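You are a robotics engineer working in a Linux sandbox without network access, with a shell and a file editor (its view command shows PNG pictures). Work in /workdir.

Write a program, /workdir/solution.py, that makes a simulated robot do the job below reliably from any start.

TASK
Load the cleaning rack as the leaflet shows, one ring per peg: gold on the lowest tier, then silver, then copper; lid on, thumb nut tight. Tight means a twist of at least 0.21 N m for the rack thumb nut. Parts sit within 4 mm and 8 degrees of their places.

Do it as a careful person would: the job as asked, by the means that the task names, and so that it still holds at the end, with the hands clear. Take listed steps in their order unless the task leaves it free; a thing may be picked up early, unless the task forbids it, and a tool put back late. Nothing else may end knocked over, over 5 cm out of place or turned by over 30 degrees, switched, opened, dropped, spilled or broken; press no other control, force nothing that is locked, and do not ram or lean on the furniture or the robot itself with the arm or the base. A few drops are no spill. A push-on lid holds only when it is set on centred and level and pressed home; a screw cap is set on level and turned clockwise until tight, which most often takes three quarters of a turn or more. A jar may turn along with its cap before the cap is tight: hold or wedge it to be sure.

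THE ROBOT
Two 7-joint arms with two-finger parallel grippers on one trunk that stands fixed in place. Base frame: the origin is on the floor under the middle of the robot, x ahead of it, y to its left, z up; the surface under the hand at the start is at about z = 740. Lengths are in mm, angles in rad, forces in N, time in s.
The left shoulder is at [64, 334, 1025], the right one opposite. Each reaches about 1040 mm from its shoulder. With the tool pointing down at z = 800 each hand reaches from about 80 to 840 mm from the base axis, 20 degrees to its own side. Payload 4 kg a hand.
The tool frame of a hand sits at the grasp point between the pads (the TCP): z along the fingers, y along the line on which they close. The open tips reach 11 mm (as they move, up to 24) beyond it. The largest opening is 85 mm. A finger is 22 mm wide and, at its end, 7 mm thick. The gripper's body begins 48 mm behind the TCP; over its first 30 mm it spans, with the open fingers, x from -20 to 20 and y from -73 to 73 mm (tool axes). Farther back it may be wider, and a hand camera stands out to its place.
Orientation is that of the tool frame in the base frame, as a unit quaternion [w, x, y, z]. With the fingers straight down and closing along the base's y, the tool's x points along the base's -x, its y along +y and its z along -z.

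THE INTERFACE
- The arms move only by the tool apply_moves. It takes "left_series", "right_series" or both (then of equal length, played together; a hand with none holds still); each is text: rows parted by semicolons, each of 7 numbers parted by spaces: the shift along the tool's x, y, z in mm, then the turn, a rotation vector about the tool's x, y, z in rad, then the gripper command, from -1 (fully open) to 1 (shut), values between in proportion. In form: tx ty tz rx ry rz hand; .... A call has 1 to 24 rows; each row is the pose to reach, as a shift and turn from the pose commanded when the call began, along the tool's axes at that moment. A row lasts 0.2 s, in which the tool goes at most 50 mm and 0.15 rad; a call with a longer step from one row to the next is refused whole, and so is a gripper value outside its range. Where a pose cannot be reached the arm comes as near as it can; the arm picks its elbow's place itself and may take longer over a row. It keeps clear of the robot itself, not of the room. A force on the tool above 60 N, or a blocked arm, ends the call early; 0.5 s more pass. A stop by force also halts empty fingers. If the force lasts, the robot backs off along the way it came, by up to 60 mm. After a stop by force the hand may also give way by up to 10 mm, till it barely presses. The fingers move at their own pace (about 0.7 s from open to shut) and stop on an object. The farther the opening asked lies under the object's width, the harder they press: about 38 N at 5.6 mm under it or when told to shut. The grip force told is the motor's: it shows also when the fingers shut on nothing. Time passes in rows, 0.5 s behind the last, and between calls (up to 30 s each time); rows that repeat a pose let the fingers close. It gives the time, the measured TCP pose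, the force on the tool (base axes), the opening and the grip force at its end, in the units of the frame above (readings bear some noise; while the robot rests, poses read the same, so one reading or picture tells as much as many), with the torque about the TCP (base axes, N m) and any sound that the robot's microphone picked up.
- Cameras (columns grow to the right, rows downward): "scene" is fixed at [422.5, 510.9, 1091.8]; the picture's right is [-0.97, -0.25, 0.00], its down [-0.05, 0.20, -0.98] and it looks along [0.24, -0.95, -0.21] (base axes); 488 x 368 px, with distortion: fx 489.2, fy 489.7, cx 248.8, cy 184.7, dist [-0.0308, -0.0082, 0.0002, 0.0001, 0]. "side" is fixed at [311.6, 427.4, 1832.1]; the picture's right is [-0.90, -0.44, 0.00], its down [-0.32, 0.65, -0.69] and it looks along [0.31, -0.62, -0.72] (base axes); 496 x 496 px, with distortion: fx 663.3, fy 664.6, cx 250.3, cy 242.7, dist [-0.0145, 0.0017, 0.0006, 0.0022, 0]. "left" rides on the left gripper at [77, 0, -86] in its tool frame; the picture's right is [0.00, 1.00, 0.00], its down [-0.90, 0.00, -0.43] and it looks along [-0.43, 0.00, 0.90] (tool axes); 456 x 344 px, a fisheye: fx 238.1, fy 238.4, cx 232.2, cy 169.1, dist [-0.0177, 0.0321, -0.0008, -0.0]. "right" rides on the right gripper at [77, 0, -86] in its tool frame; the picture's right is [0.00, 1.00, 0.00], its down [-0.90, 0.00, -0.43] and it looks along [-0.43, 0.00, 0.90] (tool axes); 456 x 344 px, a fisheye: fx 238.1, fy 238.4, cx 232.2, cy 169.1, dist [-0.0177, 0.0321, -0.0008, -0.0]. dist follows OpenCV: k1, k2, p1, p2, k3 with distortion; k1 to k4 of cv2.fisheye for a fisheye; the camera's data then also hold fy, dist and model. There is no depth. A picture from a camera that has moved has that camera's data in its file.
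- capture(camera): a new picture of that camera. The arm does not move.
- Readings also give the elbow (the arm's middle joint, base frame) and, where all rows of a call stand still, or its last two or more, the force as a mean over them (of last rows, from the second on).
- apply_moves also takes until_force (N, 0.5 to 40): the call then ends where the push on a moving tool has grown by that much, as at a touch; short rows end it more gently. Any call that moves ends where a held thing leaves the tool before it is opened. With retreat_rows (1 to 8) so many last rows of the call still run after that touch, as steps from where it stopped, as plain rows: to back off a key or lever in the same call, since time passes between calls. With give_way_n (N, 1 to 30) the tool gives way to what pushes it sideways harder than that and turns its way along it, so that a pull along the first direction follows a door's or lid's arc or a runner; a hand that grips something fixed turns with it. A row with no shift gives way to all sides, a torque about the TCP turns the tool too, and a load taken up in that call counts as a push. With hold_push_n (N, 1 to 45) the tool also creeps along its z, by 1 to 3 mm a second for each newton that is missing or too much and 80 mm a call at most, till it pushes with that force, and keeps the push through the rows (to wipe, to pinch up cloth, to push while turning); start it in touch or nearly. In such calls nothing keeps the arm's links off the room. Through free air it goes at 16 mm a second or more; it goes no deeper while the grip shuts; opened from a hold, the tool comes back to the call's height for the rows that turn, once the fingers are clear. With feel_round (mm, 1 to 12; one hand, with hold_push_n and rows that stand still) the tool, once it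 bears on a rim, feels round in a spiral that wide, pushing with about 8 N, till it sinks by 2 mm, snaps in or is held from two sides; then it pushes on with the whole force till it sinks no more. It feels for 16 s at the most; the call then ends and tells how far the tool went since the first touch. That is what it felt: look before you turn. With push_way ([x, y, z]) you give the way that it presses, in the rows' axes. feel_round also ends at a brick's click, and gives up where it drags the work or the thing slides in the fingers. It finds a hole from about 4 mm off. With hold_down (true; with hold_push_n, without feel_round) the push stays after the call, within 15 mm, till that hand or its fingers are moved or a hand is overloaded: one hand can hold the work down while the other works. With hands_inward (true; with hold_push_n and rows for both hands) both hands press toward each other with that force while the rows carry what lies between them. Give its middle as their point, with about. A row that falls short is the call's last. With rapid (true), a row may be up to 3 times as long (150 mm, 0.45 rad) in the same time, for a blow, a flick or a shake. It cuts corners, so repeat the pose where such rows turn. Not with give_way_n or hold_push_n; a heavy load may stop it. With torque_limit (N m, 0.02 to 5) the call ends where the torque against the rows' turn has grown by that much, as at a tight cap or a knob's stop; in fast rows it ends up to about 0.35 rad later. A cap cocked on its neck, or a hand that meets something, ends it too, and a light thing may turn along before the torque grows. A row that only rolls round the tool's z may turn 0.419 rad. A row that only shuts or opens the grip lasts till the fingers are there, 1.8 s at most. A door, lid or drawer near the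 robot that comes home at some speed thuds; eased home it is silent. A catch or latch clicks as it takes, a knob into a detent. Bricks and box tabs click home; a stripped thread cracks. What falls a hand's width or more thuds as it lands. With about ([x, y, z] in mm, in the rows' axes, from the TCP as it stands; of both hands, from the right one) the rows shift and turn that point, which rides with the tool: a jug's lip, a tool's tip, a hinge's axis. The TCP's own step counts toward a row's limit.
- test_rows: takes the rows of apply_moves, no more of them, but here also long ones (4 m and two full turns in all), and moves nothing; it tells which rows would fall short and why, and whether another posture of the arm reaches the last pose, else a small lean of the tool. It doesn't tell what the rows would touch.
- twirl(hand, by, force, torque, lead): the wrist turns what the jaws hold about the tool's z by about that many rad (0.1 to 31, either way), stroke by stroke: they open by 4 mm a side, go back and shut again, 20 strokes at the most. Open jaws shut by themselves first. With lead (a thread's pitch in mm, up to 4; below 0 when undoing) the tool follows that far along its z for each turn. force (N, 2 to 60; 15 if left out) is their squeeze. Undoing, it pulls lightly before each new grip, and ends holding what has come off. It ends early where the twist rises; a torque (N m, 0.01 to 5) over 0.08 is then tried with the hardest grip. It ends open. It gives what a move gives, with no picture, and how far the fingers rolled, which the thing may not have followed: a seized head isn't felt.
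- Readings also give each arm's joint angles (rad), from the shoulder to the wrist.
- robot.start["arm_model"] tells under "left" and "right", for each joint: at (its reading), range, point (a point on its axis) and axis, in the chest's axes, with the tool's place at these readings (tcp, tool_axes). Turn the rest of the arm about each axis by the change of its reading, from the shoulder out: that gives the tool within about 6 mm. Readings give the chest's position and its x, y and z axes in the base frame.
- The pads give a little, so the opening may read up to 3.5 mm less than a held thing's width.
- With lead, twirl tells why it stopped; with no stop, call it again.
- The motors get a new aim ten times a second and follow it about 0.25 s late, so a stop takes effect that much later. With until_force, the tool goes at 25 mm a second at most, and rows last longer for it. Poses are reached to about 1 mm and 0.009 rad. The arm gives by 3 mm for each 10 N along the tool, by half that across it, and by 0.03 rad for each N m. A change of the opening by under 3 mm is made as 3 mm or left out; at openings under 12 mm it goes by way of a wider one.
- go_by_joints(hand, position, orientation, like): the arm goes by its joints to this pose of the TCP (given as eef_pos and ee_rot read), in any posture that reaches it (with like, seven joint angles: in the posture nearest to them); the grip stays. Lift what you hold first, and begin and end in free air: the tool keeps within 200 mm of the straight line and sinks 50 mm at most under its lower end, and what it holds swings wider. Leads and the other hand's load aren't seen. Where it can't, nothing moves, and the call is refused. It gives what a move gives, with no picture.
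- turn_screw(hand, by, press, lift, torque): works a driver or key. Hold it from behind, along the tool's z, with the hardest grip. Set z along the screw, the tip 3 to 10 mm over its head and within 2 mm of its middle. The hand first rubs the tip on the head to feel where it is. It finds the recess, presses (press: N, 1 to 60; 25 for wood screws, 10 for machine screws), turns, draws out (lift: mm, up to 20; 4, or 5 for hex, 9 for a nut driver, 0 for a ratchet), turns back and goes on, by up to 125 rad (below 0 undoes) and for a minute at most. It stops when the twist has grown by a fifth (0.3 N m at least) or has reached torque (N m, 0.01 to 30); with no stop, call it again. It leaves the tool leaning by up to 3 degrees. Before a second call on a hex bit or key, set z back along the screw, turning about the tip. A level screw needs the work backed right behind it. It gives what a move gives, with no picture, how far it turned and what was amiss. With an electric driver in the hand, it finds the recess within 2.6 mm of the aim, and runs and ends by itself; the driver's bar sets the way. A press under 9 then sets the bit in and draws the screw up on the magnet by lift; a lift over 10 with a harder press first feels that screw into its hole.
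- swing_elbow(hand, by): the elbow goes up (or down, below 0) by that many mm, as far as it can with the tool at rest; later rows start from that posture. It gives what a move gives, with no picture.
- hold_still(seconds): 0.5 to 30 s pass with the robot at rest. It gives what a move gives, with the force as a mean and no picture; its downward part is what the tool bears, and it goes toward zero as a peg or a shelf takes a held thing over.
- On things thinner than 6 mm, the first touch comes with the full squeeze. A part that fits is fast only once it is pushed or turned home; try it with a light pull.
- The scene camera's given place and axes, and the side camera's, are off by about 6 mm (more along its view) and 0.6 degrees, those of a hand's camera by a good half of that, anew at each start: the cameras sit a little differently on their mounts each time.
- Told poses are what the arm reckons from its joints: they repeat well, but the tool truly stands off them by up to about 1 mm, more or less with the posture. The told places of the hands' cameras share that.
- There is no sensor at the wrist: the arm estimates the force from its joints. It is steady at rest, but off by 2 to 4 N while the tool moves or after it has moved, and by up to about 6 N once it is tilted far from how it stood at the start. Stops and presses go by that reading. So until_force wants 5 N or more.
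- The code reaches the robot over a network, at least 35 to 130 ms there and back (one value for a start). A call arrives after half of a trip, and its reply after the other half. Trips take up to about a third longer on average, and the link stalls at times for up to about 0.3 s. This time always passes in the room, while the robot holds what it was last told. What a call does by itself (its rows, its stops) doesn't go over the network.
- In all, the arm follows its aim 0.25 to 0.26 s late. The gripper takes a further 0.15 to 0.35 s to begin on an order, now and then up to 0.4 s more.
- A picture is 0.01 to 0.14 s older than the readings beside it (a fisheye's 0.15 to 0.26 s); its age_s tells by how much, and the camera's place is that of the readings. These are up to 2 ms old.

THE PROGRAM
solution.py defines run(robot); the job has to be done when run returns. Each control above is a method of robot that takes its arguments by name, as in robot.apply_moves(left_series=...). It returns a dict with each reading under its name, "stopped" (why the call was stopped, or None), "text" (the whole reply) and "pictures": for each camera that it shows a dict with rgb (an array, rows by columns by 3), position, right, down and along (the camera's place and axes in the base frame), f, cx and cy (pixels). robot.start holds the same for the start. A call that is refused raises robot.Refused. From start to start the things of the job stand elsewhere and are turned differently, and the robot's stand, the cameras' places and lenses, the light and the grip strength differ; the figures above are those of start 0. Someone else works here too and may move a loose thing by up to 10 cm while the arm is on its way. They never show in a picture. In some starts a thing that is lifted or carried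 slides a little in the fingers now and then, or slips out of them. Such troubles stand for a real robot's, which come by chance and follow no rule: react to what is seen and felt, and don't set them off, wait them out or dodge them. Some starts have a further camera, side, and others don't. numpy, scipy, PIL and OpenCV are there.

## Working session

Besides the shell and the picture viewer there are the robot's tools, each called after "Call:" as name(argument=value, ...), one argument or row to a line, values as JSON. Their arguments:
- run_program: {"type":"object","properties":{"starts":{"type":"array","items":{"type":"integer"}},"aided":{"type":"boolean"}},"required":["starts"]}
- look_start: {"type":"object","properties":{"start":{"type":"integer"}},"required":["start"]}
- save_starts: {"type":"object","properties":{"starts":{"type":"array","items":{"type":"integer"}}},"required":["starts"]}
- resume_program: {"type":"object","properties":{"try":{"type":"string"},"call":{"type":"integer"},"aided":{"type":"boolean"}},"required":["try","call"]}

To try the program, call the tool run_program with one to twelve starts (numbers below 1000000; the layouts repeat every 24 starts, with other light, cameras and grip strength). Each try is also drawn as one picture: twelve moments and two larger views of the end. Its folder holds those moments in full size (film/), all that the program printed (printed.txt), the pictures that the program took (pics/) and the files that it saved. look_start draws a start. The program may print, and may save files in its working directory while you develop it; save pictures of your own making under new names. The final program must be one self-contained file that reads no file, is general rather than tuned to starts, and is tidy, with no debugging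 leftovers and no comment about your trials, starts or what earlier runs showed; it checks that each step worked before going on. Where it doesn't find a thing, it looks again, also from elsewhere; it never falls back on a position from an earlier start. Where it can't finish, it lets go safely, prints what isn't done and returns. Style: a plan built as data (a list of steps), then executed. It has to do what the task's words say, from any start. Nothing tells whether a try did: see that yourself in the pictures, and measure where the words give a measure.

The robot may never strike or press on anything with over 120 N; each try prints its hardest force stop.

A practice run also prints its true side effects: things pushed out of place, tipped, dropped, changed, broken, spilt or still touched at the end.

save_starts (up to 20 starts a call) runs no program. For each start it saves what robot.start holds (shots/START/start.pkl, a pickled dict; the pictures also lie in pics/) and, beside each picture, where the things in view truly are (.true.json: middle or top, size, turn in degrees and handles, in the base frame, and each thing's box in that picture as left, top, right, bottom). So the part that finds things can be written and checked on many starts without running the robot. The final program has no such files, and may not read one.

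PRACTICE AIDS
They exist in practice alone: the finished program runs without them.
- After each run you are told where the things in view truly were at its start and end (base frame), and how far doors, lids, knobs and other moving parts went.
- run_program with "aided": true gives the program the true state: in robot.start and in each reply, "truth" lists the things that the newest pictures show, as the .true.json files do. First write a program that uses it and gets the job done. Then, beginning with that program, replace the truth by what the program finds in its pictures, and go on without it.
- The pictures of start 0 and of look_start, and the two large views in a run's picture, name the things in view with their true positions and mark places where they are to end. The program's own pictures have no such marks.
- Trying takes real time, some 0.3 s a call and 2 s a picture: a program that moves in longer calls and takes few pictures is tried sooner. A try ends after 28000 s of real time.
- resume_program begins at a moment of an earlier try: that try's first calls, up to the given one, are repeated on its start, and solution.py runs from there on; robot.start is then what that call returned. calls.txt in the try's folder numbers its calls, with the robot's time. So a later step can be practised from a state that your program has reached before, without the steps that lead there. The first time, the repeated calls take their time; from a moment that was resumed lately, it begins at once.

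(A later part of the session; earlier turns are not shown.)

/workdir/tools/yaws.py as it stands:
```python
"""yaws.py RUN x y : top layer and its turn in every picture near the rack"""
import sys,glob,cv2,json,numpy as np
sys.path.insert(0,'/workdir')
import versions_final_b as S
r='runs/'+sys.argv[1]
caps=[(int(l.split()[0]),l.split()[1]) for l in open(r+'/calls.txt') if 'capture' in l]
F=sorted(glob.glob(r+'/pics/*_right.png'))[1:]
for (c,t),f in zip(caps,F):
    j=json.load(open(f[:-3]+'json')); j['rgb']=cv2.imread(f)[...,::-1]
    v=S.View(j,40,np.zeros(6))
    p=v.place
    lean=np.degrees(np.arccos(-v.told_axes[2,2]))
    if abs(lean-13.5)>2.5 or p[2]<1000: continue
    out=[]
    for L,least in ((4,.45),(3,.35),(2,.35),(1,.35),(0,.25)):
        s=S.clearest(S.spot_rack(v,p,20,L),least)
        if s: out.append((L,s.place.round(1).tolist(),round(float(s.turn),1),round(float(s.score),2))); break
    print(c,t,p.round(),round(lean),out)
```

View /workdir/runs/075_start541483/film.png

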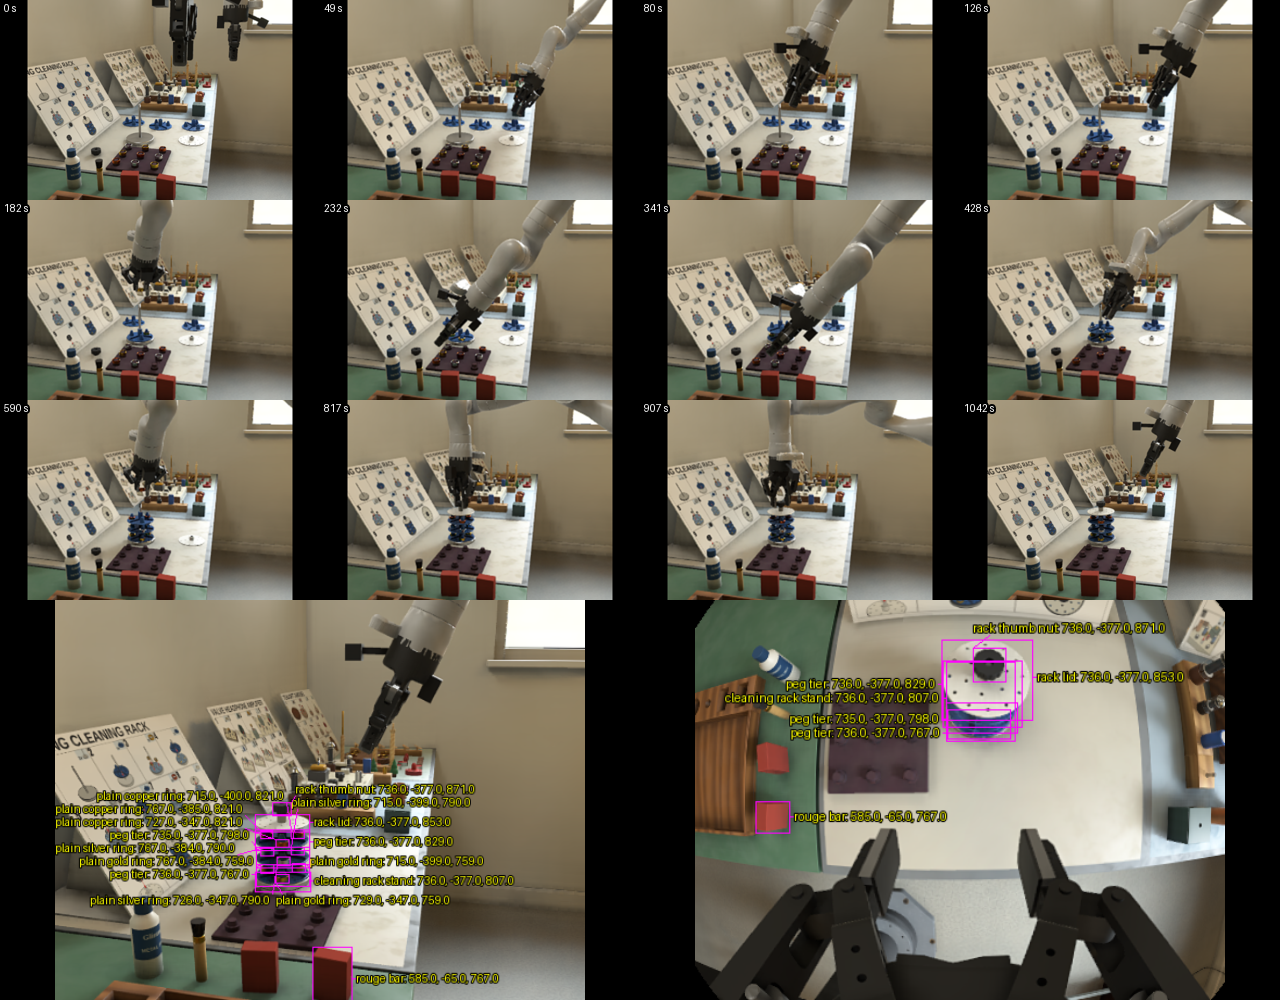

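Call:
run_program(
  starts=[629028,180759,939381,170514,949960,266809,255827,451391,929846,432696,546055,339412],
)

```text
start 629028: the program ran to its end; ended at 944 s after 495 calls; force stops 0; side effects: none; picture: runs/076_start629028/film.png
truly, at the start (base frame, mm): cleaning rack stand middle [751.0, -370.0, 807.0], turned 67.0 degrees; peg tier middle [573.0, -506.0, 756.0], turned -92.0 degrees; plain gold ring middle [640.0, -178.0, 760.0], turned -90.0 degrees; plain gold ring middle [695.0, -282.0, 760.0], turned -90.0 degrees; plain gold ring middle [750.0, -230.0, 760.0], turned -90.0 degrees; peg tier middle [697.0, -534.0, 756.0], turned -71.0 degrees; plain silver ring middle [640.0, -230.0, 760.0], turned -90.0 degrees; plain silver ring middle [695.0, -178.0, 760.0], turned -90.0 degrees; plain silver ring middle [750.0, -282.0, 760.0], turned -90.0 degrees; peg tier middle [820.0, -545.0, 756.0], turned -40.0 degrees; plain copper ring middle [640.0, -282.0, 760.0], turned -90.0 degrees; plain copper ring middle [695.0, -230.0, 760.0], turned -90.0 degrees; plain copper ring middle [750.0, -178.0, 760.0], turned -90.0 degrees; rack lid middle [569.0, -369.0, 749.0], turned -103.0 degrees; rack thumb nut middle [550.0, -253.0, 749.0], turned -8.0 degrees; rouge bar middle [585.0, -65.0, 767.0], turned -96.0 degrees
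truly, at the end (base frame, mm): cleaning rack stand middle [745.0, -372.0, 807.0], turned 69.0 degrees; peg tier middle [745.0, -372.0, 829.0], turned 85.0 degrees; plain gold ring middle [730.0, -398.0, 759.0], turned -80.0 degrees; plain gold ring middle [730.0, -344.0, 759.0], turned -159.0 degrees; plain gold ring middle [777.0, -371.0, 759.0], turned 87.0 degrees; peg tier middle [745.0, -372.0, 767.0], turned -150.0 degrees; plain silver ring middle [733.0, -344.0, 790.0], turned -152.0 degrees; plain silver ring middle [777.0, -375.0, 790.0], turned 85.0 degrees; plain silver ring middle [728.0, -397.0, 790.0], turned 29.0 degrees; peg tier middle [746.0, -372.0, 798.0], turned 86.0 degrees; plain copper ring middle [728.0, -396.0, 821.0], turned -85.0 degrees; plain copper ring middle [777.0, -373.0, 821.0], turned 40.0 degrees; plain copper ring middle [733.0, -343.0, 821.0], turned 159.0 degrees; rack lid middle [745.0, -372.0, 853.0], turned -95.0 degrees; rack thumb nut middle [745.0, -372.0, 871.0], turned -52.0 degrees; rouge bar middle [585.0, -65.0, 767.0], turned -96.0 degrees
camera calibrated: not yet (the tier is not where it was)
The rack is loaded.
The thumb nut took a twist of 0.28 N m.

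start 180759: the program ran to its end; ended at 902 s after 468 calls; force stops 0; side effects: none; picture: runs/076_start180759/film.png
truly, at the start (base frame, mm): cleaning rack stand middle [743.0, -402.0, 807.0], turned -65.0 degrees; peg tier middle [558.0, -532.0, 756.0], turned 14.0 degrees; plain gold ring middle [640.0, -178.0, 760.0], turned -90.0 degrees; plain gold ring middle [695.0, -282.0, 760.0], turned -86.0 degrees; plain gold ring middle [750.0, -230.0, 760.0], turned -90.0 degrees; peg tier middle [690.0, -552.0, 756.0], turned -73.0 degrees; plain silver ring middle [640.0, -230.0, 760.0], turned -90.0 degrees; plain silver ring middle [695.0, -178.0, 760.0], turned -90.0 degrees; plain silver ring middle [750.0, -282.0, 760.0], turned -90.0 degrees; peg tier middle [820.0, -545.0, 756.0], turned -40.0 degrees; plain copper ring middle [640.0, -282.0, 760.0], turned -90.0 degrees; plain copper ring middle [695.0, -230.0, 760.0], turned -90.0 degrees; plain copper ring middle [749.0, -178.0, 760.0], turned -95.0 degrees; rack lid middle [558.0, -380.0, 749.0], turned 156.0 degrees; rack thumb nut middle [528.0, -172.0, 749.0], turned 179.0 degrees; rouge bar middle [585.0, -65.0, 767.0], turned -96.0 degrees
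truly, at the end (base frame, mm): cleaning rack stand middle [738.0, -398.0, 807.0], turned -66.0 degrees; peg tier middle [738.0, -397.0, 829.0], turned -38.0 degrees; plain gold ring middle [719.0, -422.0, 759.0], turned -32.0 degrees; plain gold ring middle [726.0, -368.0, 759.0], turned -157.0 degrees; plain gold ring middle [770.0, -400.0, 759.0], turned 85.0 degrees; peg tier middle [739.0, -397.0, 767.0], turned -157.0 degrees; plain silver ring middle [770.0, -403.0, 790.0], turned 85.0 degrees; plain silver ring middle [720.0, -421.0, 790.0], turned -38.0 degrees; plain silver ring middle [727.0, -369.0, 790.0], turned -151.0 degrees; peg tier middle [739.0, -398.0, 798.0], turned 82.0 degrees; plain copper ring middle [719.0, -421.0, 821.0], turned -87.0 degrees; plain copper ring middle [727.0, -367.0, 821.0], turned 157.0 degrees; plain copper ring middle [770.0, -401.0, 821.0], turned 75.0 degrees; rack lid middle [739.0, -397.0, 853.0], turned 143.0 degrees; rack thumb nut middle [738.0, -398.0, 871.0], turned 126.0 degrees; rouge bar middle [585.0, -65.0, 767.0], turned -96.0 degrees
The rack is loaded.
The thumb nut took a twist of 0.29 N m.

start 939381: the program ran to its end; ended at 903 s after 463 calls; force stops 0; side effects: none; picture: runs/076_start939381/film.png
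truly, at the start (base frame, mm): cleaning rack stand middle [763.0, -345.0, 807.0], turned -150.0 degrees; peg tier middle [583.0, -482.0, 756.0], turned 0.0 degrees; plain gold ring middle [639.0, -128.0, 760.0], turned -86.0 degrees; plain gold ring middle [695.0, -232.0, 760.0], turned -90.0 degrees; plain gold ring middle [750.0, -180.0, 760.0], turned -90.0 degrees; peg tier middle [705.0, -495.0, 756.0], turned -65.0 degrees; plain silver ring middle [640.0, -180.0, 760.0], turned -90.0 degrees; plain silver ring middle [695.0, -128.0, 760.0], turned -90.0 degrees; plain silver ring middle [750.0, -232.0, 760.0], turned -90.0 degrees; peg tier middle [820.0, -495.0, 756.0], turned -40.0 degrees; plain copper ring middle [640.0, -232.0, 760.0], turned -90.0 degrees; plain copper ring middle [695.0, -180.0, 760.0], turned -90.0 degrees; plain copper ring middle [750.0, -128.0, 760.0], turned -90.0 degrees; rack lid middle [532.0, -122.0, 749.0], turned -170.0 degrees; rack thumb nut middle [651.0, -307.0, 749.0], turned -121.0 degrees; rouge bar middle [585.0, -15.0, 767.0], turned -96.0 degrees
truly, at the end (base frame, mm): cleaning rack stand middle [746.0, -344.0, 807.0], turned -151.0 degrees; peg tier middle [746.0, -344.0, 829.0], turned 85.0 degrees; plain gold ring middle [730.0, -370.0, 759.0], turned -28.0 degrees; plain gold ring middle [733.0, -317.0, 759.0], turned -154.0 degrees; plain gold ring middle [778.0, -344.0, 759.0], turned 42.0 degrees; peg tier middle [747.0, -344.0, 767.0], turned -152.0 degrees; plain silver ring middle [729.0, -371.0, 790.0], turned -29.0 degrees; plain silver ring middle [732.0, -317.0, 790.0], turned 161.0 degrees; plain silver ring middle [778.0, -346.0, 790.0], turned 88.0 degrees; peg tier middle [746.0, -344.0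, 798.0], turned 88.0 degrees; plain copper ring middle [733.0, -316.0, 821.0], turned 157.0 degrees; plain copper ring middle [729.0, -370.0, 821.0], turned -79.0 degrees; plain copper ring middle [778.0, -348.0, 821.0], turned 39.0 degrees; rack lid middle [746.0, -344.0, 853.0], turned 146.0 degrees; rack thumb nut middle [746.0, -344.0, 871.0], turned -145.0 degrees; transformer cover middle [565.0, -670.0, 766.0], turned -90.0 degrees
The rack is loaded.
The thumb nut took a twist of 0.28 N m.

start 170514: the program ran to its end; ended at 984 s after 523 calls; force stops 0; side effects: none; picture: runs/076_start170514/film.png
truly, at the start (base frame, mm): cleaning rack stand middle [770.0, -440.0, 807.0], turned 114.0 degrees; peg tier middle [563.0, -563.0, 756.0], turned -127.0 degrees; plain gold ring middle [640.0, -228.0, 760.0], turned -90.0 degrees; plain gold ring middle [695.0, -332.0, 760.0], turned -90.0 degrees; plain gold ring middle [750.0, -280.0, 760.0], turned -90.0 degrees; peg tier middle [705.0, -595.0, 756.0], turned -65.0 degrees; plain silver ring middle [640.0, -280.0, 760.0], turned -90.0 degrees; plain silver ring middle [695.0, -228.0, 760.0], turned -90.0 degrees; plain silver ring middle [750.0, -332.0, 760.0], turned -90.0 degrees; peg tier middle [820.0, -595.0, 756.0], turned -40.0 degrees; plain copper ring middle [640.0, -332.0, 760.0], turned -90.0 degrees; plain copper ring middle [695.0, -280.0, 760.0], turned -90.0 degrees; plain copper ring middle [750.0, -228.0, 760.0], turned -90.0 degrees; rack lid middle [555.0, -417.0, 749.0], turned 117.0 degrees; rack thumb nut middle [532.0, -262.0, 749.0], turned 120.0 degrees; rouge bar middle [585.0, -115.0, 767.0], turned -96.0 degrees
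truly, at the end (base frame, mm): cleaning rack stand middle [742.0, -425.0, 807.0], turned 92.0 degrees; peg tier middle [742.0, -426.0, 829.0], turned 65.0 degrees; plain gold ring middle [742.0, -394.0, 759.0], turned -173.0 degrees; plain gold ring middle [769.0, -442.0, 759.0], turned 55.0 degrees; plain gold ring middle [715.0, -440.0, 759.0], turned -60.0 degrees; peg tier middle [742.0, -426.0, 767.0], turned 179.0 degrees; plain silver ring middle [714.0, -441.0, 790.0], turned -57.0 degrees; plain silver ring middle [769.0, -443.0, 790.0], turned 63.0 degrees; plain silver ring middle [742.0, -395.0, 790.0], turned 178.0 degrees; peg tier middle [742.0, -426.0, 798.0], turned 178.0 degrees; plain copper ring middle [739.0, -395.0, 821.0], turned 135.0 degrees; plain copper ring middle [717.0, -444.0, 821.0], turned -100.0 degrees; plain copper ring middle [771.0, -439.0, 821.0], turned 62.0 degrees; rack lid middle [741.0, -426.0, 853.0], turned 65.0 degrees; rack thumb nut middle [742.0, -425.0, 871.0], turned 67.0 degrees; rouge bar middle [585.0, -115.0, 767.0], turned -96.0 degrees
tier 2 on the rod: not yet (the tier is not where it was)
lid on: not yet (no loose lid can be taken)
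The rack is loaded.
The thumb nut took a twist of 0.32 N m.

start 949960: the program ran to its end; ended at 904 s after 481 calls; force stops 0; side effects: none; picture: runs/076_start949960/film.png
truly, at the start (base frame, mm): cleaning rack stand middle [750.0, -380.0, 807.0], turned 131.0 degrees; peg tier middle [570.0, -593.0, 756.0], turned 13.0 degrees; plain gold ring middle [640.0, -178.0, 760.0], turned -90.0 degrees; plain gold ring middle [695.0, -282.0, 760.0], turned -90.0 degrees; plain gold ring middle [750.0, -230.0, 760.0], turned -90.0 degrees; peg tier middle [704.0, -528.0, 756.0], turned -70.0 degrees; plain silver ring middle [640.0, -230.0, 760.0], turned -90.0 degrees; plain silver ring middle [695.0, -178.0, 760.0], turned -90.0 degrees; plain silver ring middle [750.0, -282.0, 760.0], turned -90.0 degrees; peg tier middle [820.0, -545.0, 756.0], turned -40.0 degrees; plain copper ring middle [640.0, -282.0, 760.0], turned -90.0 degrees; plain copper ring middle [695.0, -230.0, 760.0], turned -90.0 degrees; plain copper ring middle [750.0, -178.0, 760.0], turned -90.0 degrees; rack lid middle [566.0, -438.0, 749.0], turned -129.0 degrees; rack thumb nut middle [542.0, -268.0, 749.0], turned 109.0 degrees; transformer cover middle [565.0, -720.0, 766.0], turned -90.0 degrees
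truly, at the end (base frame, mm): cleaning rack stand middle [745.0, -379.0, 807.0], turned 126.0 degrees; peg tier middle [745.0, -379.0, 829.0], turned -160.0 degrees; plain gold ring middle [776.0, -382.0, 759.0], turned 88.0 degrees; plain gold ring middle [733.0, -350.0, 759.0], turned -159.0 degrees; plain gold ring middle [726.0, -405.0, 759.0], turned -37.0 degrees; peg tier middle [745.0, -379.0, 767.0], turned -156.0 degrees; plain silver ring middle [726.0, -404.0, 790.0], turned -38.0 degrees; plain silver ring middle [776.0, -384.0, 790.0], turned 84.0 degrees; plain silver ring middle [733.0, -351.0, 790.0], turned -112.0 degrees; peg tier middle [745.0, -380.0, 798.0], turned 83.0 degrees; plain copper ring middle [775.0, -386.0, 821.0], turned 31.0 degrees; plain copper ring middle [724.0, -403.0, 821.0], turned -85.0 degrees; plain copper ring middle [734.0, -350.0, 821.0], turned -164.0 degrees; rack lid middle [745.0, -380.0, 853.0], turned -100.0 degrees; rack thumb nut middle [745.0, -379.0, 871.0], turned 47.0 degrees; rouge bar middle [585.0, -65.0, 767.0], turned -96.0 degrees
The rack is loaded.
The thumb nut took a twist of 0.32 N m.

start 266809: the program ran to its end; ended at 925 s after 492 calls; force stops 0; side effects: none; picture: runs/076_start266809/film.png
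truly, at the start (base frame, mm): cleaning rack stand middle [732.0, -424.0, 807.0], turned -86.0 degrees; peg tier middle [565.0, -580.0, 756.0], turned 45.0 degrees; plain gold ring middle [640.0, -228.0, 760.0], turned -90.0 degrees; plain gold ring middle [695.0, -332.0, 760.0], turned -90.0 degrees; plain gold ring middle [750.0, -280.0, 760.0], turned -90.0 degrees; peg tier middle [705.0, -595.0, 756.0], turned -65.0 degrees; plain silver ring middle [640.0, -280.0, 760.0], turned -90.0 degrees; plain silver ring middle [695.0, -228.0, 760.0], turned -90.0 degrees; plain silver ring middle [750.0, -332.0, 760.0], turned -90.0 degrees; peg tier middle [820.0, -595.0, 756.0], turned -40.0 degrees; plain copper ring middle [640.0, -332.0, 760.0], turned -90.0 degrees; plain copper ring middle [695.0, -280.0, 760.0], turned -90.0 degrees; plain copper ring middle [750.0, -228.0, 760.0], turned -90.0 degrees; rack lid middle [569.0, -430.0, 749.0], turned -94.0 degrees; rack thumb nut middle [832.0, -380.0, 749.0], turned -30.0 degrees; rouge bar middle [585.0, -115.0, 767.0], turned -96.0 degrees
truly, at the end (base frame, mm): cleaning rack stand middle [730.0, -422.0, 807.0], turned -89.0 degrees; peg tier middle [730.0, -422.0, 829.0], turned -160.0 degrees; plain gold ring middle [761.0, -428.0, 759.0], turned 75.0 degrees; plain gold ring middle [722.0, -392.0, 759.0], turned -166.0 degrees; plain gold ring middle [708.0, -444.0, 759.0], turned -40.0 degrees; peg tier middle [730.0, -421.0, 767.0], turned -163.0 degrees; plain silver ring middle [709.0, -445.0, 790.0], turned -38.0 degrees; plain silver ring middle [720.0, -391.0, 790.0], turned -157.0 degrees; plain silver ring middle [761.0, -428.0, 790.0], turned 125.0 degrees; peg tier middle [730.0,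 -421.0, 798.0], turned -161.0 degrees; plain copper ring middle [719.0, -393.0, 821.0], turned -159.0 degrees; plain copper ring middle [710.0, -445.0, 821.0], turned -40.0 degrees; plain copper ring middle [761.0, -428.0, 821.0], turned 35.0 degrees; rack lid middle [730.0, -422.0, 853.0], turned -160.0 degrees; rack thumb nut middle [730.0, -422.0, 871.0], turned 7.0 degrees; rouge bar middle [585.0, -115.0, 767.0], turned -96.0 degrees
lid on: not yet (no loose lid can be taken)
The rack is loaded.
The thumb nut took a twist of 0.28 N m.

start 255827: the program ran to its end; ended at 874 s after 457 calls; force stops 0; side effects: none; picture: runs/076_start255827/film.png
truly, at the start (base frame, mm): cleaning rack stand middle [705.0, -390.0, 807.0], turned -85.0 degrees; peg tier middle [545.0, -495.0, 756.0], turned 130.0 degrees; plain gold ring middle [640.0, -178.0, 760.0], turned -90.0 degrees; plain gold ring middle [695.0, -282.0, 760.0], turned -90.0 degrees; plain gold ring middle [750.0, -230.0, 760.0], turned -90.0 degrees; peg tier middle [691.0, -529.0, 756.0], turned -73.0 degrees; plain silver ring middle [640.0, -230.0, 760.0], turned -90.0 degrees; plain silver ring middle [695.0, -178.0, 760.0], turned -90.0 degrees; plain silver ring middle [750.0, -282.0, 760.0], turned -90.0 degrees; peg tier middle [820.0, -545.0, 756.0], turned -40.0 degrees; plain copper ring middle [640.0, -282.0, 760.0], turned -90.0 degrees; plain copper ring middle [695.0, -230.0, 760.0], turned -90.0 degrees; plain copper ring middle [750.0, -178.0, 760.0], turned -90.0 degrees; rack lid middle [553.0, -334.0, 749.0], turned 64.0 degrees; rack thumb nut middle [831.0, -375.0, 749.0], turned -70.0 degrees; rouge bar middle [585.0, -65.0, 767.0], turned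 -96.0 degrees
truly, at the end (base frame, mm): cleaning rack stand middle [702.0, -391.0, 807.0], turned -88.0 degrees; peg tier middle [702.0, -391.0, 798.0], turned -157.0 degrees; plain gold ring middle [684.0, -416.0, 759.0], turned -85.0 degrees; plain gold ring middle [690.0, -362.0, 759.0], turned -160.0 degrees; plain gold ring middle [734.0, -394.0, 759.0], turned 84.0 degrees; peg tier middle [702.0, -391.0, 767.0], turned -156.0 degrees; plain silver ring middle [690.0, -361.0, 790.0], turned -153.0 degrees; plain silver ring middle [684.0, -416.0, 790.0], turned -33.0 degrees; plain silver ring middle [734.0, -396.0, 790.0], turned 128.0 degrees; peg tier middle [703.0, -391.0, 829.0], turned 82.0 degrees; plain copper ring middle [733.0, -396.0, 821.0], turned 81.0 degrees; plain copper ring middle [691.0, -362.0, 821.0], turned -157.0 degrees; plain copper ring middle [684.0, -414.0, 821.0], turned -42.0 degrees; rack lid middle [703.0, -391.0, 853.0], turned 81.0 degrees; rack thumb nut middle [702.0, -391.0, 871.0], turned -36.0 degrees; rouge bar middle [585.0, -65.0, 767.0], turned -96.0 degrees
The rack is loaded.
The thumb nut took a twist of 0.34 N m.

start 451391: the program ran to its end; ended at 989 s after 527 calls; force stops 0; side effects: none; picture: runs/076_start451391/film.png
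truly, at the start (base frame, mm): cleaning rack stand middle [776.0, -344.0, 807.0], turned -90.0 degrees; peg tier middle [552.0, -505.0, 756.0], turned 139.0 degrees; plain gold ring middle [640.0, -128.0, 760.0], turned -90.0 degrees; plain gold ring middle [695.0, -232.0, 760.0], turned -90.0 degrees; plain gold ring middle [751.0, -180.0, 760.0], turned -89.0 degrees; peg tier middle [699.0, -497.0, 756.0], turned -67.0 degrees; plain silver ring middle [639.0, -180.0, 760.0], turned -89.0 degrees; plain silver ring middle [695.0, -128.0, 760.0], turned -90.0 degrees; plain silver ring middle [750.0, -232.0, 760.0], turned -90.0 degrees; peg tier middle [820.0, -495.0, 756.0], turned -40.0 degrees; plain copper ring middle [641.0, -233.0, 760.0], turned -92.0 degrees; plain copper ring middle [695.0, -180.0, 760.0], turned -90.0 degrees; plain copper ring middle [750.0, -128.0, 760.0], turned -90.0 degrees; rack lid middle [653.0, -348.0, 749.0], turned -77.0 degrees; rack thumb nut middle [577.0, -248.0, 749.0], turned -73.0 degrees; rouge bar middle [585.0, -15.0, 767.0], turned -96.0 degrees
truly, at the end (base frame, mm): cleaning rack stand middle [744.0, -345.0, 807.0], turned -102.0 degrees; peg tier middle [743.0, -345.0, 829.0], turned -43.0 degrees; plain gold ring middle [734.0, -315.0, 759.0], turned 151.0 degrees; plain gold ring middle [723.0, -368.0, 759.0], turned -43.0 degrees; plain gold ring middle [774.0, -352.0, 759.0], turned 33.0 degrees; peg tier middle [743.0, -346.0, 798.0], turned 79.0 degrees; plain silver ring middle [774.0, -352.0, 790.0], turned 30.0 degrees; plain silver ring middle [732.0, -317.0, 790.0], turned 152.0 degrees; plain silver ring middle [723.0, -370.0, 790.0], turned -43.0 degrees; peg tier middle [744.0, -345.0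, 767.0], turned 79.0 degrees; plain copper ring middle [734.0, -316.0, 821.0], turned 147.0 degrees; plain copper ring middle [722.0, -368.0, 821.0], turned -86.0 degrees; plain copper ring middle [774.0, -352.0, 821.0], turned 31.0 degrees; rack lid middle [743.0, -346.0, 853.0], turned -104.0 degrees; rack thumb nut middle [744.0, -345.0, 871.0], turned -125.0 degrees; transformer cover middle [565.0, -670.0, 766.0], turned -90.0 degrees
camera calibrated: not yet (the tier is not where it was)
The rack is loaded.
The thumb nut took a twist of 0.33 N m.

start 929846: the program ran to its end; ended at 916 s after 489 calls; force stops 0; side effects: none; picture: runs/076_start929846/film.png
truly, at the start (base frame, mm): cleaning rack stand middle [765.0, -343.0, 807.0], turned -118.0 degrees; peg tier middle [564.0, -518.0, 756.0], turned -84.0 degrees; plain gold ring middle [640.0, -128.0, 760.0], turned -90.0 degrees; plain gold ring middle [695.0, -232.0, 760.0], turned -90.0 degrees; plain gold ring middle [750.0, -180.0, 760.0], turned -90.0 degrees; peg tier middle [697.0, -539.0, 756.0], turned -65.0 degrees; plain silver ring middle [640.0, -180.0, 760.0], turned -90.0 degrees; plain silver ring middle [695.0, -128.0, 760.0], turned -90.0 degrees; plain silver ring middle [750.0, -232.0, 760.0], turned -90.0 degrees; peg tier middle [820.0, -505.0, 756.0], turned -34.0 degrees; plain copper ring middle [640.0, -232.0, 760.0], turned -90.0 degrees; plain copper ring middle [695.0, -180.0, 760.0], turned -90.0 degrees; plain copper ring middle [750.0, -128.0, 760.0], turned -90.0 degrees; rack lid middle [553.0, -347.0, 749.0], turned -39.0 degrees; rack thumb nut middle [541.0, -225.0, 749.0], turned 82.0 degrees; rouge bar middle [585.0, -15.0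, 767.0], turned -96.0 degrees
truly, at the end (base frame, mm): cleaning rack stand middle [740.0, -345.0, 807.0], turned -129.0 degrees; peg tier middle [739.0, -345.0, 829.0], turned 78.0 degrees; plain gold ring middle [729.0, -315.0, 759.0], turned 150.0 degrees; plain gold ring middle [770.0, -352.0, 759.0], turned 76.0 degrees; plain gold ring middle [719.0, -368.0, 759.0], turned -88.0 degrees; peg tier middle [740.0, -345.0, 798.0], turned -162.0 degrees; plain silver ring middle [729.0, -316.0, 790.0], turned -158.0 degrees; plain silver ring middle [718.0, -369.0, 790.0], turned -89.0 degrees; plain silver ring middle [771.0, -352.0, 790.0], turned 77.0 degrees; peg tier middle [739.0, -345.0, 767.0], turned 79.0 degrees; plain copper ring middle [730.0, -316.0, 821.0], turned 153.0 degrees; plain copper ring middle [718.0, -369.0, 821.0], turned -86.0 degrees; plain copper ring middle [770.0, -353.0, 821.0], turned 32.0 degrees; rack lid middle [740.0, -346.0, 853.0], turned -43.0 degrees; rack thumb nut middle [740.0, -345.0, 871.0], turned 23.0 degrees; transformer cover middle [565.0, -670.0, 766.0], turned -90.0 degrees
The rack is loaded.
The thumb nut took a twist of 0.28 N m.

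start 432696: the program ran to its end; ended at 966 s after 523 calls; force stops 0; side effects: none; picture: runs/076_start432696/film.png
truly, at the start (base frame, mm): cleaning rack stand middle [784.0, -378.0, 807.0], turned 85.0 degrees; peg tier middle [579.0, -580.0, 756.0], turned -89.0 degrees; plain gold ring middle [640.0, -178.0, 760.0], turned -90.0 degrees; plain gold ring middle [696.0, -282.0, 760.0], turned -88.0 degrees; plain gold ring middle [750.0, -230.0, 760.0], turned -90.0 degrees; peg tier middle [705.0, -545.0, 756.0], turned -65.0 degrees; plain silver ring middle [640.0, -230.0, 760.0], turned -90.0 degrees; plain silver ring middle [695.0, -178.0, 760.0], turned -90.0 degrees; plain silver ring middle [750.0, -282.0, 760.0], turned -90.0 degrees; peg tier middle [820.0, -545.0, 756.0], turned -40.0 degrees; plain copper ring middle [640.0, -282.0, 760.0], turned -90.0 degrees; plain copper ring middle [695.0, -230.0, 760.0], turned -90.0 degrees; plain copper ring middle [750.0, -178.0, 760.0], turned -90.0 degrees; rack lid middle [635.0, -383.0, 749.0], turned 94.0 degrees; rack thumb nut middle [568.0, -275.0, 749.0], turned -124.0 degrees; rouge bar middle [585.0, -65.0, 767.0], turned -96.0 degrees
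truly, at the end (base frame, mm): cleaning rack stand middle [738.0, -381.0, 807.0], turned 80.0 degrees; peg tier middle [738.0, -381.0, 829.0], turned 84.0 degrees; plain gold ring middle [724.0, -353.0, 759.0], turned -156.0 degrees; plain gold ring middle [769.0, -384.0, 759.0], turned 84.0 degrees; plain gold ring middle [721.0, -406.0, 759.0], turned -35.0 degrees; peg tier middle [738.0, -381.0, 798.0], turned 86.0 degrees; plain silver ring middle [769.0, -384.0, 790.0], turned 85.0 degrees; plain silver ring middle [725.0, -353.0, 790.0], turned -154.0 degrees; plain silver ring middle [720.0, -406.0, 790.0], turned -33.0 degrees; peg tier middle [738.0, -381.0, 767.0], turned 86.0 degrees; plain copper ring middle [725.0, -353.0, 821.0], turned 156.0 degrees; plain copper ring middle [720.0, -407.0, 821.0], turned -81.0 degrees; plain copper ring middle [769.0, -385.0, 821.0], turned 37.0 degrees; rack lid middle [738.0, -381.0, 853.0], turned 83.0 degrees; rack thumb nut middle [738.0, -381.0, 871.0], turned -171.0 degrees; rouge bar middle [585.0, -65.0, 767.0], turned -96.0 degrees
camera calibrated: not yet (the tier is not where it was)
The rack is loaded.
The thumb nut took a twist of 0.32 N m.

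start 546055: the program ran to its end; ended at 1045 s after 620 calls; force stops 0; side effects: none; picture: runs/076_start546055/film.png
truly, at the start (base frame, mm): cleaning rack stand middle [676.0, -356.0, 807.0], turned -100.0 degrees; peg tier middle [556.0, -538.0, 756.0], turned -142.0 degrees; plain gold ring middle [640.0, -128.0, 760.0], turned -90.0 degrees; plain gold ring middle [695.0, -232.0, 760.0], turned -90.0 degrees; plain gold ring middle [749.0, -180.0, 760.0], turned -121.0 degrees; peg tier middle [692.0, -487.0, 756.0], turned -72.0 degrees; plain silver ring middle [640.0, -180.0, 760.0], turned -90.0 degrees; plain silver ring middle [695.0, -128.0, 760.0], turned -90.0 degrees; plain silver ring middle [750.0, -232.0, 760.0], turned -90.0 degrees; peg tier middle [820.0, -495.0, 756.0], turned -40.0 degrees; plain copper ring middle [640.0, -232.0, 760.0], turned -90.0 degrees; plain copper ring middle [695.0, -180.0, 760.0], turned -90.0 degrees; plain copper ring middle [750.0, -130.0, 760.0], turned -99.0 degrees; rack lid middle [539.0, -341.0, 749.0], turned 19.0 degrees; rack thumb nut middle [841.0, -263.0, 749.0], turned -113.0 degrees; transformer cover middle [565.0, -670.0, 766.0], turned -90.0 degrees
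truly, at the end (base frame, mm): cleaning rack stand middle [689.0, -357.0, 807.0], turned 46.0 degrees; peg tier middle [688.0, -357.0, 829.0], turned -131.0 degrees; plain gold ring middle [684.0, -387.0, 759.0], turned -56.0 degrees; plain gold ring middle [664.0, -339.0, 759.0], turned -130.0 degrees; plain gold ring middle [716.0, -346.0, 759.0], turned 78.0 degrees; peg tier middle [688.0, -357.0, 767.0], turned -8.0 degrees; plain silver ring middle [682.0, -387.0, 790.0], turned -2.0 degrees; plain silver ring middle [665.0, -338.0, 790.0], turned -118.0 degrees; plain silver ring middle [718.0, -348.0, 790.0], turned 122.0 degrees; peg tier middle [688.0, -357.0, 798.0], turned -10.0 degrees; plain copper ring middle [717.0, -346.0, 821.0], turned 127.0 degrees; plain copper ring middle [682.0, -387.0, 821.0], turned -56.0 degrees; plain copper ring middle [665.0, -337.0, 821.0], turned -172.0 degrees; rack lid middle [688.0, -357.0, 853.0], turned 169.0 degrees; rack thumb nut middle [689.0, -357.0, 871.0], turned 2.0 degrees; transformer cover middle [565.0, -670.0, 766.0], turned -90.0 degrees
thumb nut tight: not yet (stopped in row 1 (right hand): the held thing left the tool; the commanded pose is now the measured one)
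The rack is loaded.
The thumb nut took a twist of 0.35 N m.

start 339412: the program ran to its end; ended at 923 s after 467 calls; force stops 0; side effects: none; picture: runs/076_start339412/film.png
truly, at the start (base frame, mm): cleaning rack stand middle [782.0, -315.0, 807.0], turned 100.0 degrees; peg tier middle [539.0, -540.0, 756.0], turned 131.0 degrees; plain gold ring middle [640.0, -128.0, 760.0], turned -90.0 degrees; plain gold ring middle [695.0, -232.0, 760.0], turned -90.0 degrees; plain gold ring middle [730.0, -176.0, 756.0], turned -93.0 degrees; peg tier middle [687.0, -446.0, 756.0], turned -72.0 degrees; plain silver ring middle [640.0, -180.0, 760.0], turned -90.0 degrees; plain silver ring middle [695.0, -128.0, 760.0], turned -90.0 degrees; plain silver ring middle [750.0, -232.0, 760.0], turned -90.0 degrees; peg tier middle [820.0, -495.0, 756.0], turned -40.0 degrees; plain copper ring middle [640.0, -232.0, 760.0], turned -90.0 degrees; plain copper ring middle [695.0, -180.0, 760.0], turned -90.0 degrees; plain copper ring middle [750.0, -128.0, 760.0], turned -90.0 degrees; rack lid middle [538.0, -312.0, 749.0], turned -62.0 degrees; rack thumb nut middle [551.0, -196.0, 749.0], turned 115.0 degrees; rouge bar middle [585.0, -15.0, 767.0], turned -96.0 degrees
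truly, at the end (base frame, mm): cleaning rack stand middle [742.0, -324.0, 807.0], turned 101.0 degrees; peg tier middle [741.0, -324.0, 829.0], turned -27.0 degrees; plain gold ring middle [728.0, -353.0, 759.0], turned -74.0 degrees; plain gold ring middle [773.0, -323.0, 759.0], turned 91.0 degrees; plain gold ring middle [724.0, -298.0, 759.0], turned -145.0 degrees; peg tier middle [742.0, -324.0, 767.0], turned 94.0 degrees; plain silver ring middle [727.0, -352.0, 790.0], turned -72.0 degrees; plain silver ring middle [724.0, -298.0, 790.0], turned 166.0 degrees; plain silver ring middle [773.0, -323.0, 790.0], turned 136.0 degrees; peg tier middle [741.0, -324.0, 798.0], turned 94.0 degrees; plain copper ring middle [725.0, -298.0, 821.0], turned 168.0 degrees; plain copper ring middle [727.0, -351.0, 821.0], turned -71.0 degrees; plain copper ring middle [773.0, -324.0, 821.0], turned 46.0 degrees; rack lid middle [741.0, -324.0, 853.0], turned -88.0 degrees; rack thumb nut middle [742.0, -324.0, 871.0], turned 72.0 degrees; transformer cover middle [565.0, -670.0, 766.0], turned -90.0 degrees
The rack is loaded.
The thumb nut took a twist of 0.32 N m.
```

```bash
cd /workdir; cmp solution.py versions_final_c.py && echo same; python3 tools/yaws.py 076_start546055 | tail -8; grep -n capture runs/076_start546055/calls.txt | tail -16 | tr '\n' ';'; echo; for r in 076_start170514 076_start266809; do echo $r; python3 tools/yaws.py $r | awk '{print $1,$2,$(NF-5),$(NF-4),$(NF-3),$(NF-2),$(NF-1),$NF}' | tail -10; done
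# long calls (feel-round) and dropped things in the two batches
for d in runs/075_* runs/076_*; do awk -v d=$d '{t=$2+0; if (NR>3 && t-p>14) printf "%s call %s %.0fs; ", d, $1, t-p; p=t}' $d/calls.txt; done; echo
```

```text
same
344 655.1 [ 678. -354. 1046.] 13 [(4, [681.3, -357.7, 845.0], 54.5, 0.76)]
355 674.0 [ 679. -355. 1046.] 13 [(4, [681.5, -357.6, 845.0], 54.5, 0.75)]
357 676.0 [ 676. -353. 1059.] 14 []
367 698.2 [ 679. -354. 1045.] 13 [(4, [681.8, -356.5, 845.0], 53.6, 0.73)]
549 967.3 [ 679. -354. 1045.] 14 [(4, [690.8, -359.8, 845.0], 32.2, 0.73)]
551 968.4 [ 688. -356. 1045.] 14 [(4, [690.6, -359.7, 845.0], 32.2, 0.73)]
565 984.8 [ 688. -357. 1045.] 13 [(4, [690.9, -359.9, 845.0], 32.2, 0.74)]
618 1042.8 [ 688. -357. 1045.] 13 [(4, [692.3, -359.3, 845.0], 18.9, 0.69)]
344:344 655.1 s capture;346:346 657.0 s capture;349:349 665.2 s capture;355:355 674.0 s capture;357:357 676.0 s capture;367:367 698.2 s capture;549:549 967.3 s capture;551:551 968.4 s capture;553:553 970.9 s capture;555:555 973.2 s capture;557:557 975.6 s capture;559:559 978.0 s capture;561:561 980.4 s capture;563:563 982.6 s capture;565:565 984.8 s capture;618:618 1042.8 s capture;
076_start170514
356 664.6 [(3, [782.7, -435.5, 814.0], 108.4, 0.79)]
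370 680.5 [(3, [783.5, -435.2, 814.0], 108.4, 0.64)]
381 701.2 [(3, [782.5, -435.6, 814.0], 108.2, 0.52)]
383 703.2 [ 779. -440. 1061.] 15 []
391 719.2 [(4, [782.0, -435.9, 845.0], 48.6, 0.78)]
402 739.0 [(4, [738.4, -421.5, 845.0], 47.6, 0.8)]
413 758.7 [(4, [738.3, -421.9, 845.0], 47.6, 0.81)]
415 760.8 [ 736. -426. 1061.] 14 []
425 782.5 [(4, [739.8, -422.3, 845.0], 47.2, 0.78)]
521 981.0 [(4, [742.7, -422.8, 845.0], 34.5, 0.77)]
076_start266809
325 614.6 [(3, [733.7, -416.6, 814.0], 114.5, 0.62)]
336 632.8 [(3, [733.8, -416.7, 814.0], 114.6, 0.59)]
350 648.7 [(3, [732.5, -416.3, 814.0], 114.5, 0.63)]
361 669.5 [(3, [733.1, -417.8, 814.0], 114.4, 0.47)]
363 671.5 [ 725. -418. 1060.] 14 []
371 686.8 [(4, [733.3, -417.2, 845.0], 54.6, 0.82)]
382 707.3 [(4, [732.8, -417.1, 845.0], 54.5, 0.81)]
384 709.4 [(4, [730.9, -416.3, 845.0], 54.6, 0.5)]
394 731.4 [(4, [733.0, -419.1, 845.0], 51.9, 0.8)]
490 921.4 [(4, [734.6, -417.3, 845.0], 50.1, 0.78)]
```

View /workdir/runs/076_start546055/film.png

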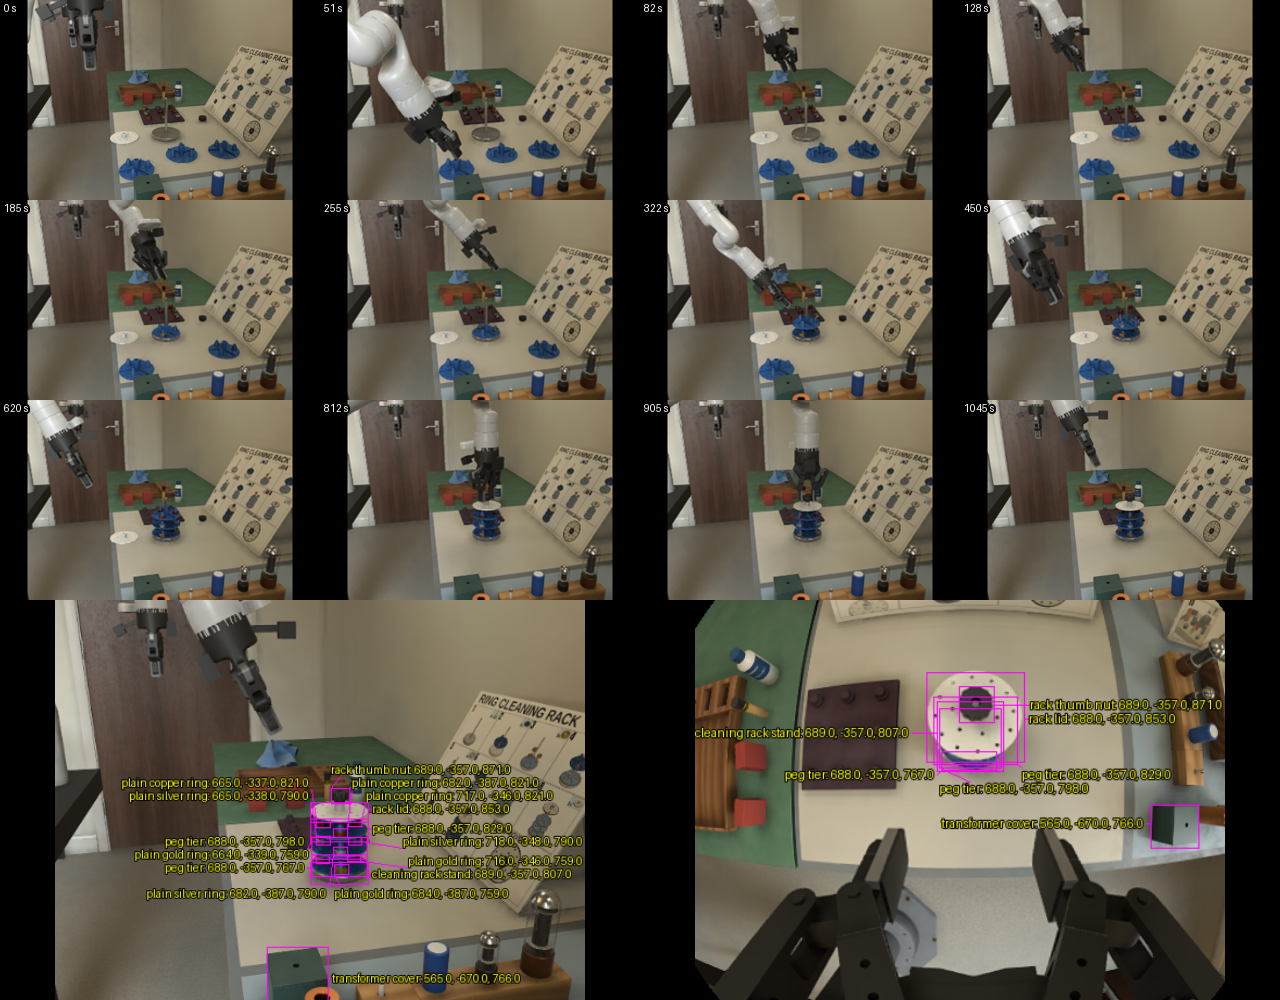

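```bash
cd /workdir && cmp solution.py runs/076_start339412/solution.py && echo "identical to the tested file"; grep -nE "open\(['\"]|pickle|truth|DEV|import " solution.py; grep -n '#' solution.py | cut -c1-150; grep -n 'print(' solution.py; cat runs/07[56]_*/printed.txt | grep -o 'twist of [0-9.]*' | sort | uniq -c; cat runs/07[56]_*/printed.txt | grep -E 'not yet|Not done' | cut -c1-90 | sort | uniq -c
```

```text
identical to the tested file
7:from contextlib import suppress
8:from dataclasses import dataclass, replace
9:from itertools import product
11:import cv2
12:import numpy as np
13:from scipy.optimize import least_squares
14:from scipy.spatial.transform import Rotation
24:POST_STEPS = [(10.0, TABLE + POST_HEIGHT), (6.5, TABLE + POST_HEIGHT + RING_HEIGHT)]  # radius and top of shoulder and pin
31:BLUE = 0.2  # log of blue over red, above which a thing counts as blue
39:LEAN = 40.0  # the hand then stays clear of the rod, and its camera looks straight down between the fingers
253:    place: np.ndarray  # middle of the underside
255:    slant: np.ndarray  # line of sight
256:    higher: float = 0.0  # how much higher than its place its apparent size puts it
257:    turn: float = 0.0  # bearing of a peg, or of an inner hole of the lid
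500:    floors: tuple  # heights at which its underside may lie, the usual one first
501:    grip: float  # height of the fingertips above its underside
502:    width: float  # thickness at the grip
518:    height: float = 0.0  # of the fingertips above the point taken
519:    aside: float = 0.0  # how far to the left of that point they close
520:    spread: float = 14.0  # how much wider they come down
575:        self.load = None  # the part in the hand, with its place in tool axes and its turn from the heading
578:    # Looking
691:    # Planning
754:    # Handling
803:        z = floors[0] if -3.5 < z - floors[0] < 5 else max(z - PAD_HEIGHT, min(floors))  # if unsure, feel for the floor
910:            if misses and self.underside()[2] > ROD_TOP - 6:  # farther down, feeling round would only drag the rack
933:        for _ in range(2):  # the first lift may only take the push off
953:    # Steps
1127:            print(f'{step.goal}: not yet ({trouble})')
1139:        print(f'The hand could not withdraw: {trouble}')
1140:    print('Not done: ' + ', '.join(step.goal for step in undone) if undone else 'The rack is loaded.')
1141:    print(f'The thumb nut took a twist of {job.tightness:.2f} N m.')
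      1 twist of 0.26
      5 twist of 0.28
      1 twist of 0.29
      7 twist of 0.32
      5 twist of 0.33
      4 twist of 0.34
      1 twist of 0.35
      3 camera calibrated: not yet (the tier is not where it was)
      2 lid on: not yet (no loose lid can be taken)
      1 thumb nut tight: not yet (stopped in row 1 (right hand): the held thing left the tool; the
      3 tier 2 on the rod: not yet (the tier is not where it was)
```

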